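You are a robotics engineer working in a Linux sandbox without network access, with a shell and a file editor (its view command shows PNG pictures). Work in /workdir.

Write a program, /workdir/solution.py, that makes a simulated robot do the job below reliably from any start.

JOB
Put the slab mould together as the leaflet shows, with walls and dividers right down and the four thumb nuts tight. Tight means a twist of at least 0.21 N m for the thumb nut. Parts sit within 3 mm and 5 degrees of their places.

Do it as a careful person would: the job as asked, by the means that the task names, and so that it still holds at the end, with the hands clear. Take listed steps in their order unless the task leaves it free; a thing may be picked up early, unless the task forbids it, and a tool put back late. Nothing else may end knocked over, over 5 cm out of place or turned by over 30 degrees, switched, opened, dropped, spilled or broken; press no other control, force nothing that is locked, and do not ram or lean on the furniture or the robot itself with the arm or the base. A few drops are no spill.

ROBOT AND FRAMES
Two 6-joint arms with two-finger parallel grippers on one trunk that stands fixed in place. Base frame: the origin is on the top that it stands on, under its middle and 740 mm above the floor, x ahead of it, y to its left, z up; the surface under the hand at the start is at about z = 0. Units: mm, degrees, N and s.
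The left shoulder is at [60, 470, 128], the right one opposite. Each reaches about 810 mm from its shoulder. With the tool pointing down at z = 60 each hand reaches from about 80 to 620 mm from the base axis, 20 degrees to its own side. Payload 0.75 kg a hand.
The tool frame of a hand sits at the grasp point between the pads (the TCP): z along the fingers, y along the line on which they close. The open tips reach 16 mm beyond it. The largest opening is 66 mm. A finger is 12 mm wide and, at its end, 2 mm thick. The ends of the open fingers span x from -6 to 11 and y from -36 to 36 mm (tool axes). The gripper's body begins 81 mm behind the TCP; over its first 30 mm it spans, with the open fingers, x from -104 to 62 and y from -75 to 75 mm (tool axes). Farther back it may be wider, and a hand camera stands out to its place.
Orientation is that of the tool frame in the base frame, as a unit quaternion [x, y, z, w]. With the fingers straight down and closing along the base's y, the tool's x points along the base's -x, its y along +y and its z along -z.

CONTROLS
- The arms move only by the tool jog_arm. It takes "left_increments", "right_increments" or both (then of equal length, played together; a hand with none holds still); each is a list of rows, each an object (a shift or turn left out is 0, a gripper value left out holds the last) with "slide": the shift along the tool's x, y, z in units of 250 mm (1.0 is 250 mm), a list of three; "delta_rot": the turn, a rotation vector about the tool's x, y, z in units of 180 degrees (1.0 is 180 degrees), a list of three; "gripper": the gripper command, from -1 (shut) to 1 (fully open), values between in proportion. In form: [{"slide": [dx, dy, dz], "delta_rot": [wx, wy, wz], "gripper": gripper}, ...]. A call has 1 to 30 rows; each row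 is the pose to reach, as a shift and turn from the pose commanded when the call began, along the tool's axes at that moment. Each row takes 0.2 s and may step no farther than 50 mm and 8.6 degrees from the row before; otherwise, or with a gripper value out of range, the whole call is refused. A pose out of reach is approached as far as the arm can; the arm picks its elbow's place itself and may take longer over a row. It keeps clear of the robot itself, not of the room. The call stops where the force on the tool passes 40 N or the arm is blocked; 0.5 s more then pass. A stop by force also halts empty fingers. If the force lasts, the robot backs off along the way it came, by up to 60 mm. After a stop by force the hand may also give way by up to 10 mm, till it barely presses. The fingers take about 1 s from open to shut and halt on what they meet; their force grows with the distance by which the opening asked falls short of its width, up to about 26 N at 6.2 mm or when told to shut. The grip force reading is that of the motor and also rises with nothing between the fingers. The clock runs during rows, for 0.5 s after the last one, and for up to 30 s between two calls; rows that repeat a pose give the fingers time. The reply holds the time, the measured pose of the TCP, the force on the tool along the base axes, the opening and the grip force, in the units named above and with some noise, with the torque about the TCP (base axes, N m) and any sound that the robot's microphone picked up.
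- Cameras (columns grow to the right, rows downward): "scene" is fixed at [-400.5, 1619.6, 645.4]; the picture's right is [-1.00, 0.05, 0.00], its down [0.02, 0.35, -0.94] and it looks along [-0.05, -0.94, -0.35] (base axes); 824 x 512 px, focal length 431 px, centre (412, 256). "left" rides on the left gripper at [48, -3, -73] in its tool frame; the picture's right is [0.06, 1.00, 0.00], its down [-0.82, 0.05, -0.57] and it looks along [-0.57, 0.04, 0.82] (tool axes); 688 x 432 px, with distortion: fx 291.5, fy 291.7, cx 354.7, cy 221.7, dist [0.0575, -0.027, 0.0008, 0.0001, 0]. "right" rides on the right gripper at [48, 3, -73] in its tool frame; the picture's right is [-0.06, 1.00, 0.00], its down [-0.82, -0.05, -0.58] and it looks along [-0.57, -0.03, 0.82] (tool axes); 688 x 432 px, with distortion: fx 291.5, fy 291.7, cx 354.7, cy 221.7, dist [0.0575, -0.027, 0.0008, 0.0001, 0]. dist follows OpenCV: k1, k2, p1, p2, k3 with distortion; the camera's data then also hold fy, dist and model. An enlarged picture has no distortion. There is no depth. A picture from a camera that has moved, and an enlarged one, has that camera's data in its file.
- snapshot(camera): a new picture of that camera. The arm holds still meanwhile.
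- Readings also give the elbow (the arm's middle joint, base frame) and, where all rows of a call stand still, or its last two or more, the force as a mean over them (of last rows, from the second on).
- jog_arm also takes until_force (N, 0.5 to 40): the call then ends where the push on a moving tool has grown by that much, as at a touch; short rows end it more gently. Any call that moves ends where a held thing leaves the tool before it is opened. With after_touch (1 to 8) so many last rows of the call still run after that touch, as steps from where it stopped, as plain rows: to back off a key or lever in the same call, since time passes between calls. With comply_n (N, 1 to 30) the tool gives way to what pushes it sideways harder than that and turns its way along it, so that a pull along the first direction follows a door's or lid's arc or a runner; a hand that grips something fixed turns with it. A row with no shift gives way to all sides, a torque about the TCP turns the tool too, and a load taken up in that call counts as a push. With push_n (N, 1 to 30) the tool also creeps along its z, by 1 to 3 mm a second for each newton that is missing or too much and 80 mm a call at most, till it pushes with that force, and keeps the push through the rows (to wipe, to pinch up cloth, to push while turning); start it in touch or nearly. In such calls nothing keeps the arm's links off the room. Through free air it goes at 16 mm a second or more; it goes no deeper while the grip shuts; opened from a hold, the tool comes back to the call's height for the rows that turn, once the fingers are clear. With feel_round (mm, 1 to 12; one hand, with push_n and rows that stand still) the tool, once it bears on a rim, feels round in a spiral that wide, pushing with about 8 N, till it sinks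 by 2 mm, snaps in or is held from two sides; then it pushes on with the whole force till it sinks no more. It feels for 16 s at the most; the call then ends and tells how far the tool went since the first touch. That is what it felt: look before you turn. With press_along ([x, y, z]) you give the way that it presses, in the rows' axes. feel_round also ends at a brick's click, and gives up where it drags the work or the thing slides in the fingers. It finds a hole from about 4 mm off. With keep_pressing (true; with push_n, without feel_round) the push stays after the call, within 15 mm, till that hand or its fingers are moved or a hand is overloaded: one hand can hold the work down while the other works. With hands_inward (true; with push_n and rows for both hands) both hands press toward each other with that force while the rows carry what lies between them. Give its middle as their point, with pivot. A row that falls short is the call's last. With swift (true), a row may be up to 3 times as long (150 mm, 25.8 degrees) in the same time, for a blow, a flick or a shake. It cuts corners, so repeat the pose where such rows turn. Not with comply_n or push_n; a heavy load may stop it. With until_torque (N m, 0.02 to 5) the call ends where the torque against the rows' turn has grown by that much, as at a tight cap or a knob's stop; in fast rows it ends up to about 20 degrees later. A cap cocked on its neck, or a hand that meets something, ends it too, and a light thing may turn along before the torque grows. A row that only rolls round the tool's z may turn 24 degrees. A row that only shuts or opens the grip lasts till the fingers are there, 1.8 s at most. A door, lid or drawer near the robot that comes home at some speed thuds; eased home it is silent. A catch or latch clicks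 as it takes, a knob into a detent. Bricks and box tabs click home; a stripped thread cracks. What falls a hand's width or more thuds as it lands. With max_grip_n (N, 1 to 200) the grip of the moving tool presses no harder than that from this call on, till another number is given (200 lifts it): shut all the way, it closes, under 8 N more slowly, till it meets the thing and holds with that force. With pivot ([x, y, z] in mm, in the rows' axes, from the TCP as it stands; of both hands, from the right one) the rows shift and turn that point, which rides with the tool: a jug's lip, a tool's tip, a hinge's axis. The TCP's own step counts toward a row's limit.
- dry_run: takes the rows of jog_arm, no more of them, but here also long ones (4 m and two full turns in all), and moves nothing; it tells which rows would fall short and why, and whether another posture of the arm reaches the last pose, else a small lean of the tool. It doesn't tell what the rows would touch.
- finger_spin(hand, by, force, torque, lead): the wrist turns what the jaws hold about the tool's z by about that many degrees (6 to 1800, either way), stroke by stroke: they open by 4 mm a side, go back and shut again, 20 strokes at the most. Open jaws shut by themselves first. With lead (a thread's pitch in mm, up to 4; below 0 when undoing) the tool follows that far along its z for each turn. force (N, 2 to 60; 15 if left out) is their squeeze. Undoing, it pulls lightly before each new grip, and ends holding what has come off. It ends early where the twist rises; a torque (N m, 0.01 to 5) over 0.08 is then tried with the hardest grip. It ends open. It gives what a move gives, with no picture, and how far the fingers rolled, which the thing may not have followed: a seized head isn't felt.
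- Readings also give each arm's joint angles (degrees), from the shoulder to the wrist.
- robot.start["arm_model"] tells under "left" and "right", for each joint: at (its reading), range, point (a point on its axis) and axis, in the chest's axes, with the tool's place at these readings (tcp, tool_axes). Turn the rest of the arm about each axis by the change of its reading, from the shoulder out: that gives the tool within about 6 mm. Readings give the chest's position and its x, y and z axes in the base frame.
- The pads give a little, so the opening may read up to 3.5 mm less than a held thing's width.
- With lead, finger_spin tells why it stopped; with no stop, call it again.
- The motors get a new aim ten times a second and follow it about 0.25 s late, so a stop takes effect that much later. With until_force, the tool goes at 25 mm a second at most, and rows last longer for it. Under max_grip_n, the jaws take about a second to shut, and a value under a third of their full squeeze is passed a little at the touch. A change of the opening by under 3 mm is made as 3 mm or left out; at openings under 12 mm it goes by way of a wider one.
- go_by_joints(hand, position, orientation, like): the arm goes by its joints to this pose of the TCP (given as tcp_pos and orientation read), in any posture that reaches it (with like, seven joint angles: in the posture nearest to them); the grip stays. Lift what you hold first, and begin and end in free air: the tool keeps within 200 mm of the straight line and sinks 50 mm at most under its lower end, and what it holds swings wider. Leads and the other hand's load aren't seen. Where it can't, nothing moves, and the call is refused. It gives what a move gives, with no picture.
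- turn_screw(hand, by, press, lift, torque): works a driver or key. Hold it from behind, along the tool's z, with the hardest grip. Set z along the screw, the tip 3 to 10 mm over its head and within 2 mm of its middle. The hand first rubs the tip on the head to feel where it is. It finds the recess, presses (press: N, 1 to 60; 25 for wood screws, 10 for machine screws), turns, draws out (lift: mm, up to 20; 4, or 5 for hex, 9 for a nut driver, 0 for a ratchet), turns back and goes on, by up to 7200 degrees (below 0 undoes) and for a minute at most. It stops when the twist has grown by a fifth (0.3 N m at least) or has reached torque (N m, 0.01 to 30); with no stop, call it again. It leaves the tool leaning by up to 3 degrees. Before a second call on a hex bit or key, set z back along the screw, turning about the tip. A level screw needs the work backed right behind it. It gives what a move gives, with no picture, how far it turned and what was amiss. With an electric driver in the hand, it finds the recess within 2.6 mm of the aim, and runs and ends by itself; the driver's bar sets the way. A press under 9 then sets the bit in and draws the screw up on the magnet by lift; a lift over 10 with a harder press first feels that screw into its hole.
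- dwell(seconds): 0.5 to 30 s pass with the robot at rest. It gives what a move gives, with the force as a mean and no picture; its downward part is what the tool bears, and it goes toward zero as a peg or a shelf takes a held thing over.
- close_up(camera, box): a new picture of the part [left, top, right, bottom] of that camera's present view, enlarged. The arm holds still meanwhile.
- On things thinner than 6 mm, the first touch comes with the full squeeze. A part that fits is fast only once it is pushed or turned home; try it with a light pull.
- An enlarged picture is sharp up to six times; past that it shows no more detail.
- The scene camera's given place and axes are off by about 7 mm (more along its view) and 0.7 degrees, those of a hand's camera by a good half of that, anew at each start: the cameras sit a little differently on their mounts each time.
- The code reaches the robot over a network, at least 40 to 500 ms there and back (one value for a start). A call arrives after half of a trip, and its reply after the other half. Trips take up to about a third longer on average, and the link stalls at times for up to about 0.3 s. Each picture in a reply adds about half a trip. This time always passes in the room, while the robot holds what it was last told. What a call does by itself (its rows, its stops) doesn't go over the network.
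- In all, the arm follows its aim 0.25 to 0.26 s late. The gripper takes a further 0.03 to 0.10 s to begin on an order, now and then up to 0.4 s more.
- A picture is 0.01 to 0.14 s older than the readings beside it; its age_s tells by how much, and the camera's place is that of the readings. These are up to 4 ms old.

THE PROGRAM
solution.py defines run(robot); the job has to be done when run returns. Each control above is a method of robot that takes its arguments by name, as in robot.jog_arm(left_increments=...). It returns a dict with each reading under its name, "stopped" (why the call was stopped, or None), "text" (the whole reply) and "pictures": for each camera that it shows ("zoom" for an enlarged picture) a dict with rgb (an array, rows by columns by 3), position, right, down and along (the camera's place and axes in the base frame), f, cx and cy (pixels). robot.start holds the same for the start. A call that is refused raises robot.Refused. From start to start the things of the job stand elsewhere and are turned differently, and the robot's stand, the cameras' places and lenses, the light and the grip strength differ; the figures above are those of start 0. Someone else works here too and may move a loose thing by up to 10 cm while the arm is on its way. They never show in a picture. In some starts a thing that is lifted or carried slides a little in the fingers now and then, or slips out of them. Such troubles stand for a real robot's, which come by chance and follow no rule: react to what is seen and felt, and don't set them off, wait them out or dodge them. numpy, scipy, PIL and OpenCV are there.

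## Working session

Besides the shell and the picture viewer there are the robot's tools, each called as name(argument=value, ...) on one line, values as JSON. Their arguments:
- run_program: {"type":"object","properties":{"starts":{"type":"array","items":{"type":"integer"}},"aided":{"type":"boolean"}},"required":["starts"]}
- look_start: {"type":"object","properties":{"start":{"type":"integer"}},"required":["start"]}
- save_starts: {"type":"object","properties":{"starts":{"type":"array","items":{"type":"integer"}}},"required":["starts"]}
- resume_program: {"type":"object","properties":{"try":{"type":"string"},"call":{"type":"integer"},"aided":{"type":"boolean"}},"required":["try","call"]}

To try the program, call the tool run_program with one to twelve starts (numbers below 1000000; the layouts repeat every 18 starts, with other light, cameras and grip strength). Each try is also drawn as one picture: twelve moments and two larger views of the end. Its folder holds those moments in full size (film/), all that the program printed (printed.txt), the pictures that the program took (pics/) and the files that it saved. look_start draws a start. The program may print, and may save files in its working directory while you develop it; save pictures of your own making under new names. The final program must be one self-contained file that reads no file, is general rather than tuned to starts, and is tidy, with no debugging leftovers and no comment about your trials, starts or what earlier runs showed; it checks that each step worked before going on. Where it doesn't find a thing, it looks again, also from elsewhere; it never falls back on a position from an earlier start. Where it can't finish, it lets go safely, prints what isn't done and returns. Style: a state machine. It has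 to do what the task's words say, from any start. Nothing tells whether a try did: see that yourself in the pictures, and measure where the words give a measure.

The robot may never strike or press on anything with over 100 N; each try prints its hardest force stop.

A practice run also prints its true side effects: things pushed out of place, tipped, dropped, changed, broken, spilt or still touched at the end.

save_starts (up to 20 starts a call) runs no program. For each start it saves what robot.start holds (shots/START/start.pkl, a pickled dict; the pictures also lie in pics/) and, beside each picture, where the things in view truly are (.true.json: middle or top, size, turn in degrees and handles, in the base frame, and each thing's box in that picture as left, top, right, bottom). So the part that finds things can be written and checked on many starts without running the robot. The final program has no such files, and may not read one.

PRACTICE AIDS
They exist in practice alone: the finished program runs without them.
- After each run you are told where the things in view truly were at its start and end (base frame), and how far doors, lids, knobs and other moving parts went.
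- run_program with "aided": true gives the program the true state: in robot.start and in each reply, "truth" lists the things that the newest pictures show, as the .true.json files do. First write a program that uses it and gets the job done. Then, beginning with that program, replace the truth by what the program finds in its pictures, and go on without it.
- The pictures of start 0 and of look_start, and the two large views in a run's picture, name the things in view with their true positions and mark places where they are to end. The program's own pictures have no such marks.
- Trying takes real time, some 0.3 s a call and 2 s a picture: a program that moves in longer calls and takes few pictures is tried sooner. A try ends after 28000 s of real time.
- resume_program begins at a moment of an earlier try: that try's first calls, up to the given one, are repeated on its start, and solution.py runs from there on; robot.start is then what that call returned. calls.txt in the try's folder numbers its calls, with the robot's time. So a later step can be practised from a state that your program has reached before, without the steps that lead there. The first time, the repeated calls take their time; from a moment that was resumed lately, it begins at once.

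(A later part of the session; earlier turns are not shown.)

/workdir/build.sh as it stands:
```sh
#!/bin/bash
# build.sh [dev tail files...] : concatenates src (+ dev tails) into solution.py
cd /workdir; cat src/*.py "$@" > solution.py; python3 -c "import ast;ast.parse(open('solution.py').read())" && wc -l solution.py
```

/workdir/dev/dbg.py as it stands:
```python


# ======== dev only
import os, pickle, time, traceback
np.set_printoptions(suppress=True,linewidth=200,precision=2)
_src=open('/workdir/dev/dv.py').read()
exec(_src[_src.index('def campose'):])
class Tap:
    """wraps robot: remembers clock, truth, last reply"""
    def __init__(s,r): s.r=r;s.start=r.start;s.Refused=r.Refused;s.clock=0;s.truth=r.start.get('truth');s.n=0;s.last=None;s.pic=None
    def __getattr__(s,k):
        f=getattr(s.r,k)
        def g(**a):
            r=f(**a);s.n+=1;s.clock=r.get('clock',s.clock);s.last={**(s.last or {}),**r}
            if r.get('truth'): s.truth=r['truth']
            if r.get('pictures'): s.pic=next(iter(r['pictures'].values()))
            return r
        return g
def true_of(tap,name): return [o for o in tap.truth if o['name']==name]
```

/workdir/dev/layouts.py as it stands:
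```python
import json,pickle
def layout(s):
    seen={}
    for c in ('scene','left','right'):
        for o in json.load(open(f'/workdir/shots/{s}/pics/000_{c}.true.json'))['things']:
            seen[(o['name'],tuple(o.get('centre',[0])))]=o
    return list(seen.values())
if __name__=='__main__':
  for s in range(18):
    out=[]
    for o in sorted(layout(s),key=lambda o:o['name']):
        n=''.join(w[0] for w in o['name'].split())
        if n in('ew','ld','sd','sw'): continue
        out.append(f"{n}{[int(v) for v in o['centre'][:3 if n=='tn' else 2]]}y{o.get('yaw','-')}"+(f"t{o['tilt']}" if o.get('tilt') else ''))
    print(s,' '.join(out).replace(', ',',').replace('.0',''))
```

```bash
cd /workdir; cat src/j_nuts.py
```

```text
# ---------------------------------------------------------------------------- finding the nuts

def nut_axes(tilt, yaw):
    """The axes of a nut whose flat face is tilted from the top toward this heading."""
    return turn_z(yaw) @ turn_y(tilt)


def rest_height(tilt):
    """How high a nut's middle lies above its lowest point."""
    return max(r * np.sin(tilt * DEG) - z * np.cos(tilt * DEG) for r, z in ((9.5, -9), (13.5, -2), (13.5, 9)))


NUT_ATTITUDES = [nut_axes(tilt, yaw) for tilt, step in ((0, 360), (20, 45), (42, 20), (58, 15), (74, 15), (90, 12),
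                                                         (112, 20), (134, 20), (156, 36), (180, 360))
                 for yaw in range(0, 360, step)]
NUT_CONFIRMED = 0.55


def disc(size):
    return cv2.getStructuringElement(cv2.MORPH_ELLIPSE, (size, size))


def dark_spots(view, centre, span):
    """The points on the table that are darker than what lies round them, the darkest first."""
    grid = np.arange(-span, span + 1, 2.0)
    points = np.stack(np.broadcast_arrays(centre[0] + grid[:, None], centre[1] + grid, 15.0), axis=2)
    pixels = view.project(points.reshape(-1, 3))
    shown = view.shows(pixels).reshape(len(grid), -1)
    level = np.log(view.colours(pixels.reshape(len(grid), -1, 2)).max(axis=2) + 10) * shown
    depth = cv2.morphologyEx(level, cv2.MORPH_BLACKHAT, disc(25)) * shown
    depth = cv2.GaussianBlur(cv2.morphologyEx(depth, cv2.MORPH_OPEN, disc(9)), (0, 0), 3.5)
    peaks = (depth == cv2.dilate(depth, disc(15))) & (depth > 0.15)
    return points[peaks][np.argsort(-depth[peaks])]


def looks_black(view, point):
    """Whether a nut's breadth round a point is colourless, and darker than what lies round it."""
    angles = np.linspace(0, 2 * np.pi, 24, endpoint=False)
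    ring = np.c_[np.cos(angles), np.sin(angles)] * view.span(point, 1)
    colours = view.colours(view.project(point) + np.multiply.outer((4, 8, 21), ring)) + 10
    inner, outer = np.median(colours[:2], axis=(0, 1)), np.median(colours[2].max(axis=1))
    return outer > 1.12 * inner.max() and inner.min() > 0.78 * inner.max()


class EdgeMaps:
    """A picture's edges round some points, sorted by their direction, for trying many outlines there."""

    DIRECTIONS = 12

    def __init__(self, view, points):
        self.view, self.middle = view, points.mean(axis=0)
        centre = view.project(self.middle)[0]
        shifts = np.clip(np.round(view.project(points) - centre), -150, 150).astype(int)
        self.reach = abs(shifts).max()
        self.shifts, half = shifts + self.reach, self.reach + int(view.span(self.middle, 34))
        self.corner = np.round(centre) - half
        grid = np.moveaxis(np.mgrid[:2 * half, :2 * half][::-1], 0, 2) + self.corner
        image, shown = view.colours(grid), view.shows(grid.reshape(-1, 2)).reshape(2 * half, -1)
        slopes = np.stack([cv2.Sobel(image, cv2.CV_32F, dx, 1 - dx) / 8 for dx in (1, 0)], axis=3)
        slopes /= np.sqrt(image.mean(axis=2) / 128 + 0.1)[..., None, None]
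        self.maps = []
        for angle in np.arange(self.DIRECTIONS) * np.pi / self.DIRECTIONS:
            u, v = np.float32([np.cos(angle), np.sin(angle)])
            across, along = (norm(slopes[..., 0] * a + slopes[..., 1] * b, axis=2) for a, b in ((u, v), (-v, u)))
            beside = [cv2.warpAffine(across, np.array([[1, 0, s * u], [0, 1, s * v]]), across.shape) for s in (1, -1)]
            strength = np.maximum(across - 1.5 * along, 0) * (across >= np.maximum(*beside))
            worth = cv2.GaussianBlur(cv2.dilate(strength ** 2 / (strength ** 2 + 16), disc(3)), (0, 0), 0.7)
            self.maps.append((worth - 0.3) * shown)

    def scores(self, axes):
        """For each of the points: how well the edges of a nut that lies there with these axes match."""
        nut, size = Body(pose(self.middle, axes), NUT), 2 * self.reach + 1
        trace = Trace(self.view, nut, [nut], 1, 3)
        if not trace.count:
            return np.zeros(len(self.shifts))
        kinds = np.round(np.arctan2(*trace.normals.T[::-1]) / np.pi * self.DIRECTIONS).astype(int) % self.DIRECTIONS
        starts = np.clip(np.round(trace.pixels - self.corner).astype(int) - self.reach, 0, len(self.maps[0]) - size)
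        total = sum(self.maps[kind][v:v + size, u:u + size] for kind, (u, v) in zip(kinds, starts))
        return cv2.dilate(total, disc(5))[self.shifts[:, 1], self.shifts[:, 0]] / self.view.span(self.middle, 1)


def match_nut(views, centre, reach, levels, attitudes):
    """The (score, pose) of the nut near a point that explains the views best."""
    grid = np.linspace(-reach, reach, int(2 * reach) + 1)
    points = np.stack(np.meshgrid(centre[0] + grid, centre[1] + grid, levels), axis=3).reshape(-1, 3)
    maps, best = [EdgeMaps(view, points) for view in views], (-np.inf, None)
    for axes in attitudes:
        scores = sum(edges.scores(axes) for edges in maps) / len(maps)
        best = max(best, (scores.max(), pose(points[scores.argmax()], axes)), key=first)
    return best


def read_nut(views, centre):
    """The pose of the nut that two views show near a point."""
    levels = np.arange(7, 28, 1.5)
    centre = match_nut(views, centre, 18, levels, NUT_ATTITUDES[::3] + NUT_ATTITUDES[-1:])[1][:3, 3]
    score, frame = match_nut(views, centre, 11, levels, NUT_ATTITUDES)
    nut = Body(frame, NUT)
    free = {view: spread_of(view.pose, 0.7, 0.01) for view in views}
    fit = Fit(views, [nut], {nut: spread_of(frame, 1.5, 6), **free}).refine((3, 2, 1.5, 1))
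    if score < 7 or fit.support(nut, least=50) < NUT_CONFIRMED:
        raise Lost("no nut is seen there")
    tilt = tilt_of(nut.pose)
    tilt = 0 if tilt < 8 else 180 if tilt > 165 else tilt
    x, y, z = nut.pose[:3, 3]
    rest = rest_height(tilt) + np.array([0, STAND_TOP])
    z = min([*rest[abs(rest - z) < 3.5], z], key=lambda level: level == z)
    return pose((x, y, z), nut_axes(tilt, heading(nut.pose[:3, 2]) if tilt % 180 else 0))


def follow_nut(view, frame, reach):
    """The pose of a nut of known attitude and height, as this view shows it."""
    score, frame = match_nut([view], frame[:3, 3], reach, [frame[2, 3]], [frame[:3, :3]])
    nut = Body(frame, NUT)
    if score < 5:
        raise Lost("the nut is not where it was")
    Fit([view], [nut], {nut: spread_of(frame, (1, 1, 0.05), 1.0)}).refine((3, 2, 1.5))
    return pose(nut.pose[:3, 3], frame[:3, :3])


# ---------------------------------------------------------------------------- handling the nuts

KNOB = np.array([0, 0, 3.5])
NUT_OPENING = 48.0
AXIAL_PINCH, LEANING_PINCH = np.array([0, 0, 12.0]), np.array([3.0, 0, 13.0])
PITCHES = (-45, -30, -15, 0, 15, 30, 40, 48)
TRAY_SPOTS = (-25, 25, 60)


def hand_marks():
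    """Points (x, y, z, wanted clearance) on the outside of the half-open hand."""
    rings = [((-2, 8.5), (0, 2), 16, 3), ((-6, 10.5), (1, 7), 4, 4), ((-11, 13), (2, 13), -10, 5),
             ((-24, 24), (6, 32), -45, 10), ((-22, 22), (51,), -81, 18), ((40, 62), (-4,), -66, 20),
             ((62,), (-4,), -92, 20), ((-104, -60), (6,), -97, 20), ((-104,), (6,), -135, 20)]
    return np.array([(x, side * (NUT_OPENING / 2 + y), z, room) for xs, ys, z, room in rings
                     for x in xs for y in ys for side in (1, -1)])


HAND_MARKS = hand_marks()


class NutYard:
    """One arm's side of the table: finds the nuts there, stands them upright and picks them up."""

    def __init__(self, room, mould, arm, stand):
        self.room, self.mould, self.arm, self.tray = room, mould, arm, stand.body.pose
        self.spots = np.zeros((0, 3))

    def bearing(self, point):
        return heading(point - self.arm.links.shoulder)

    def lookouts(self, hint):
        """Points to look at, each with the turn of the look: where a nut was last known to be, then all round."""
        side = self.arm.sign
        marks = [(0, -115, 90), (0, -115, -90), (0, -115, 0), (110, -150, 60), (-110, -120, -90), (0, -230, 90),
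                 (0, 60, -60), (140, 60, 0), (-130, 60, -90), (0, 150, 30), (0, -115, 150)]
        lookouts = [(apply(self.tray, (-side * x, y, 10)), side * turn) for x, y, turn in marks]
        if hint is not None:
            lookouts[:0] = [(np.r_[hint[:2], 10], side * turn) for turn in (45, -70)]
        return lookouts + [(apply(self.mould.pose, stud * (1.3, 1.6, 0.1)), 0) for stud in STUDS]

    def candidates(self, view, point):
        """The points round a point at which a view seems to show a nut, the likeliest first."""
        spots = dark_spots(view, point, 190)
        spots = spots[box_gaps(spots, self.mould.pose, MOULD_BOXES[1:]) > 0]
        spots = [spot for spot in spots if self.room.gap(np.r_[spot, 0][None]) > 10][:8]
        matches = [match_nut([view], spot, 13, [13.5, 21], NUT_ATTITUDES) for spot in spots]
        return [frame[:3, 3] for score, frame in sorted(matches, key=first, reverse=True)
                if score > 6 and looks_black(view, frame[:3, 3])]

    def search(self, hint=None):
        """The pose of the first nut that is found, or None."""
        tried = []
        for point, turn in self.lookouts(hint):
            with suppress(Trouble):
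                self.room.face(self.arm, point, self.bearing(point) + turn, 64, 300, off_axis=16)
                for place in self.candidates(self.arm.look(), point):
                    if sum(norm(place - other) < 15 for other in tried) < 2:
                        with suppress(Trouble):
                            return self.examine(place, len(tried) % 2)
                        tried.append(place)
        return None

    def examine(self, point, steep=False):
        """The pose of the nut near a point, from two sides; notes what else lies round it."""
        views, bearing = [], self.bearing(point)
        nearer = np.copysign(60, wrap(heading(-self.arm.pose[:3, 0]) - bearing))
        for turn in (nearer, -nearer):
            self.room.face(self.arm, point, bearing + turn + 30 * steep, 66 if steep else 56, 235, off_axis=16)
            views.append(self.arm.look(point + NUT.corners(30), most=2.0))
        nut = read_nut(views, point)
        spots = np.vstack([dark_spots(view, point, 130) for view in views])
        self.spots = spots[norm(spots - nut[:3, 3], axis=1) > 30]
        return nut

    def crowding(self, hand):
        """The cost of having the hand at this pose: by the arm's strain, and by how near it comes to things."""
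        links = self.arm.links
        cost = links.strain(hand)
        if not np.isfinite(cost):
            return cost
        marks, wanted, balls = apply(hand, HAND_MARKS[:, :3]), HAND_MARKS[:, 3], links.balls(hand)
        radius = norm(marks[:, :2] - links.shoulder[:2], axis=1)
        gaps = np.min([box_gaps(marks, self.tray, GROUND.boxes), box_gaps(marks, self.mould.pose, MOULD_BOXES),
                       radius - 62, np.maximum(radius - 100, marks[:, 2] - 25)], axis=0)
        outward = np.maximum(apply(inv(self.tray), marks)[:, 1] + 185, marks[:, 2] - 40)
        unsure = np.c_[norm(marks[:, None] - self.spots, axis=2) - 18, outward].min(axis=1)
        cost += 8 * np.max((1 - gaps / wanted).clip(0)) ** 2 + 2 * np.max((1 - unsure / wanted).clip(0, 1.5))
        body = np.min(box_gaps(balls[3:, :3], self.mould.pose, MOULD_BOXES) - balls[3:, 3])
        cost += max(18 - min(self.room.gap(balls), body), 0) ** 2 / 10
        return cost + links.strain(self.room.aloft(self.arm, hand))

    def grips(self, nut, pitches, pinch):
        """The (cost, hand pose) of each way to take a nut across its knob."""
        tilt, knob = tilt_of(nut), apply(nut, KNOB)
        knob[2] = max(knob[2], nut[2, 3] - rest_height(tilt) + 7.3)
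        yaws = heading(nut[:3, 2]) + np.array([0, 180]) if tilt % 180 else range(0, 360, 15)
        for yaw, pitch in itertools.product(yaws, pitches):
            axes = hand_axes(yaw, pitch)
            hand = pose(knob - axes @ pinch, axes)
            yield self.crowding(hand) + (pitch / 60) ** 2 + (self.arm.links.joints(hand)[5] / 170) ** 2, hand

    def tray_places(self):
        """The (cost, hand pose, spot) of each way to set a nut down between the blocks of the stand."""
        for y, yaw, pitch in itertools.product(TRAY_SPOTS, (90, -90), PITCHES):
            axes = self.tray[:3, :3] @ hand_axes(yaw, pitch)
            hand = pose(apply(self.tray, (0, y, STAND_TOP + 13)) - axes @ LEANING_PINCH, axes)
            yield self.crowding(hand) + (pitch / 60) ** 2, hand, y

    def turns(self, nut, places):
        """Each pair of a grip and a place, with its cost and the nut's pose at the end."""
        for (cost, hand), (more, place, y) in itertools.product(self.grips(nut, PITCHES, LEANING_PINCH), places):
            yield cost + more, hand, place, y, place @ inv(hand) @ nut

    def plan_turn(self, nut):
        """The hand's poses for taking a nut and setting it down upright, or so that one more turn rights it."""
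        places, sequels, plans = list(self.tray_places()), {}, []
        for y, facing in itertools.product(TRAY_SPOTS, (True, False)):
            sideways = self.tray @ pose((0, y, STAND_TOP + rest_height(90)), nut_axes(90, 90 if facing else -90))
            sequels[y, facing] = min(cost + (tilt_of(end) / 9) ** 2 for cost, *_, end in self.turns(sideways, places))
        for cost, hand, place, y, end in self.turns(nut, places):
            tilt, sequel = tilt_of(end), sequels[y, end[:3, 2] @ self.tray[:3, 1] > 0]
            cost += min((tilt / 9) ** 2, ((tilt - 90) / 9) ** 2 + 8 + sequel, ((tilt - 180) / 9) ** 2 + 30)
            plans.append((cost, hand, raised(place, STAND_TOP + rest_height(tilt) - 0.5 - end[2, 3])))
        return self.best(plans)

    @staticmethod
    def best(plans):
        cost, *plan = min(plans, key=first)
        if cost > 60:
            raise Trouble("there is no way to take hold of the nut")
        return plan

    def take(self, nut, hand, exact):
        """Closes in on a nut under the hand's own camera, grips it and lifts it."""
        arm, grip = self.arm, inv(hand) @ nut
        knob = apply(grip, KNOB)
        self.room.travel(arm, raised(hand, 45), NUT_OPENING)
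        nut = follow_nut(arm.look(), nut, 12)
        for _ in range(3):
            hover = arm.before_dip(nut @ inv(grip), knob, 9)
            way = difference(hover @ pose(knob), arm.pose @ pose(knob))
            if norm(way[:2]) < 2.5 and -5 < way[2] < 4:
                break
            arm.line(hover, step=5)
            arm.relax()
            nut = follow_nut(arm.look(), nut, 6)
        if exact:
            arm.steer(nut @ inv(grip), knob, 5)
        arm.dip(nut @ inv(grip), knob)
        nut = follow_nut(arm.look(), nut, 6)
        arm.grip(0)
        if not arm.holds(NUT):
            arm.grip(NUT_OPENING)
            raise Lost("the nut is not between the fingers")
        arm.load = Load(NUT, inv(arm.pose) @ nut, arm.pose)
        arm.load.grip[1, 3] = 0
        self.room.rise(arm)

    def turn(self, nut):
        """Sets a nut down on the tray, tipped toward upright; tells where."""
        arm, (hand, place) = self.arm, self.plan_turn(nut)
        self.take(nut, hand, exact=False)
        goal = place @ inv(hand) @ nut
        place = pose(goal[:3, 3] - place[:3, :3] @ arm.load.grip[:3, 3], place[:3, :3])
        self.room.travel(arm, raised(place, 25))
        if not arm.line(arm.before_dip(place, LEANING_PINCH, 9), step=5, free=False, until_force=TOUCH):
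            raise Trouble("something is in the way where the nut was to be set down")
        arm.dip(place, LEANING_PINCH)
        point = (arm.pose @ arm.load.grip)[:3, 3]
        arm.grip(NUT_OPENING)
        arm.load = None
        self.room.rise(arm)
        return point

    def pick(self, nut):
        """Takes an upright nut on the axis about which the hand rolls."""
        self.take(nut, *self.best(self.grips(nut, [0], AXIAL_PINCH)), exact=True)


# ---------------------------------------------------------------------------- screwing a nut on

THREAD_TOP, THREAD_PITCH, NUT_DOWN = 76.0, 1.0, 1.5
TWIST_WANTED, TWIST_NEEDED = 0.33, 0.26


class NutGone(Lost):
    """A nut is no longer on its stud."""


def roll_room(room, arm, point):
    """The upright hand's pose at a point from which it can roll farthest clockwise, and how far."""
    others, best, run = arm.partner.balls(arm.partner.park), [], []
    for roll in range(-150, 151, 10):
        hand = pose(point, hand_axes(heading(point - arm.links.shoulder) - roll))
        free = np.isfinite(arm.links.strain(hand)) and room.gap(arm.links.balls(hand), others) > 8
        run = run + [hand] if free else []
        best = max(best, run, key=len)
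    if len(best) < 7:
        raise Trouble(f"the {arm.side} hand has no room at the stud")
    return best[0], 10 * len(best) - 10


class NutPlacement(Placement):
    """Sets a nut on its stud and screws it down, stroke by stroke."""

    least_support = NUT_CONFIRMED - 0.1

    def __init__(self, room, mould, arm, slot):
        hand, self.sweep = roll_room(room, arm, apply(mould.pose, slot.pose[:3, 3] + 20 * Z))
        turn = flat_pose(0, 0, 0, heading((inv(mould.pose) @ hand @ arm.load.grip)[:3, 0]))
        super().__init__(room, mould, arm, slot, turn)
        self.turned, self.first_roll, self.drags, self.twist = 0.0, None, [0.05], 0.0

    @property
    def rolled(self):
        """How far the hand is into its stroke."""
        return (self.arm.q[5] - self.first_roll) * self.arm.links.mirror

    def stroke(self):
        """Turns the gripped nut as far as the hand has room; tells whether the twist rose on the way."""
        before = self.rolled
        free = self.arm.roll(self.sweep - before, step=8, until_torque=0.12)
        self.turned += self.rolled - before
        if free:
            self.drags.append(self.arm.torque[2])
        return not free

    def catch_thread(self):
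        """Sends the watcher away and presses the nut lightly on the thread."""
        arm = self.arm
        self.room.travel(self.watcher, self.watcher.park)
        arm.relax()
        arm.dip(raised(arm.pose, -2), self.foot)
        self.part.pose, self.first_roll, arm.load = arm.pose @ arm.load.grip, arm.q[5], None

    def off_centre(self, level):
        """Rolls the open hand back; two pictures on the way tell how far the nut is from its axis."""
        arm, offsets, turns = self.arm, [], []
        for roll in (min(self.sweep, 180), 0):
            arm.roll(roll - self.rolled)
            self.part.pose = follow_nut(arm.look(), pose((*self.part.pose[:2, 3], level)), 8)
            offsets.append(complex(*self.part.pose[:2, 3] - apply(arm.pose, AXIAL_PINCH)[:2]))
            turns.append(np.exp(-1j * self.rolled * DEG))
        offset = (offsets[0] * turns[1] - offsets[1] * turns[0]) / (turns[1] - turns[0])
        return np.array([offset.real, offset.imag])

    def regrip(self):
        """Opens, rolls back, centres the hand on the nut and grips again."""
        arm = self.arm
        arm.grip(NUT_OPENING)
        level = max(THREAD_TOP - THREAD_PITCH * self.turned / 360, WALL_TOP) + self.half_height
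        offset, pinch = self.off_centre(level), apply(arm.pose, AXIAL_PINCH)
        knob, axes = np.r_[pinch[:2] + offset, level + KNOB[2]], hand_axes(heading(-arm.pose[:3, 0]))
        hand = pose(knob - axes @ AXIAL_PINCH, axes)
        too_low = knob[2] - pinch[2] > 2.5
        if too_low or norm(offset) > 4:
            arm.line(raised(hand, 10), arm.before_dip(hand, AXIAL_PINCH, 5), step=5)
        if too_low or norm(offset) > 1.5:
            arm.steer(hand, AXIAL_PINCH, self.lever, within=0.6)
        if (arm.pose - hand)[2, 3] > 1:
            arm.dip(hand, AXIAL_PINCH)
        arm.grip(23)
        if not arm.holds(NUT):
            raise Lost("the nut is not between the fingers")

    def tighten(self):
        """Twists the nut in small steps with the hardest grip, and notes the twist beyond the wrist's own drag."""
        arm, self.twist = self.arm, 0.0
        arm.grip(0)
        for _ in range(12):
            arm.roll(2.5)
            self.twist = max(self.twist, arm.torque[2] - np.median(self.drags))
            if self.twist > TWIST_WANTED:
                break

    def inspect(self):
        """Draws the hand up and measures how far the nut stands above the wall, in doubt from several sides."""
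        arm, mould, heights = self.arm, self.mould, []
        arm.grip(NUT_OPENING)
        stud = apply(mould.pose, self.slot.pose[:3, 3])
        for turn, elevation in ((0, 45), (50, 38), (-50, 38)):
            self.room.face(arm, stud - 15 * Z, heading(stud - arm.links.shoulder) + turn, elevation, 230, off_axis=17)
            view, self.part.pose = arm.look(stud + NUT.corners(50), most=2.0), self.slot.pose
            mould.relocate(view, [self.part])
            if mould.measure([view], self.part, spread_of(self.part.pose, (0.2, 0.2, 3), 0.5), 9) > self.least_support:
                heights.append(self.miss()[0, 2] - WALL_TOP)
                if heights[-1] < NUT_DOWN:
                    break
        if not heights:
            raise NutGone("the nut is not on its stud")
        return min(heights)

    def come_back(self, height):
        """Brings the open hand round a nut that stands this far above the wall."""
        arm, self.part.pose = self.arm, self.mould.pose @ raised(self.slot.pose, height)
        hand, self.sweep = roll_room(self.room, arm, apply(self.part.pose, KNOB) + AXIAL_PINCH + 8 * Z)
        self.room.travel(arm, hand, NUT_OPENING)
        self.turned, self.first_roll = 360 * (THREAD_TOP - WALL_TOP - height) / THREAD_PITCH, arm.q[5]
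```

```bash
cd /workdir; time python3 dev/kin.py 0 18 1 2>&1 | cut -c1-220; ./build.sh dev/dbg.py dev/d_log.py dev/p_fault2.py; nproc
```

```text
0 L0 done 12 drag [-19.   2.  14.] plate 1 nut 13 turns 4 sweep 300 gap  mould    14s
1 L1 done 12 drag [-23.  27.  10.] plate 1 nut 0 turns 0 sweep 230 gap  mould    11s
2 L2 done 12 drag [ 32.  17. -10.] plate 1 nut 0 turns 0 sweep 220 gap  mould    11s
3 L3 done 12 drag [0. 0. 0.] plate 1 nut 15 turns 2 sweep 300 gap  mould    7s
4 L4 done 12 drag [-31. -16.  14.] plate 0 nut 3 turns 1 sweep 210 gap  mould    10s
5 L5 done 12 drag [-22.   2.  16.] plate 1 nut 3 turns 1 sweep 240 gap  mould    13s
6 L6 done 12 drag [-20. -10.  -5.] plate 0 nut 13 turns 3 sweep 300 gap  mould    15s
7 L7 done 12 drag [ -1. -26. -16.] plate 1 nut 10 turns 1 sweep 190 gap  mould    10s
8 L8 done 12 drag [-14. -19.  -5.] plate 0 nut 0 turns 0 sweep 200 gap  mould    11s
9 L9 done 12 drag [0. 0. 0.] plate 1 nut 13 turns 2 sweep 300 gap  mould    12s
10 L10 done 12 drag [-11. -14.  -2.] plate 10 nut 7 turns 1 sweep 300 gap  mould    13s
11 L11 done 12 drag [ 36.  21. -13.] plate 0 nut 2 turns 2 sweep 190 gap  mould    11s
12 L12 done 12 drag [0. 0. 0.] plate 0 nut 15 turns 2 sweep 200 gap  mould    12s
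13 L13 done 12 drag [0. 0. 0.] plate 1 nut 14 turns 3 sweep 300 gap  mould    14s
14 L14 done 12 drag [ 18. -25.   7.] plate 0 nut 14 turns 3 sweep 210 gap  mould    14s
15 L15 done 12 drag [0. 0. 0.] plate 1 nut 3 turns 2 sweep 300 gap  mould    9s
16 L16 done 12 drag [ 28. -14.   7.] plate 1 nut 0 turns 0 sweep 210 gap  mould    11s
17 L17 done 12 drag [-6. -6.  8.] plate 1 nut 1 turns 2 sweep 240 gap  mould    13s
2875 solution.py
2
real	3m32.114s
user	3m31.526s
sys	0m0.109s
```

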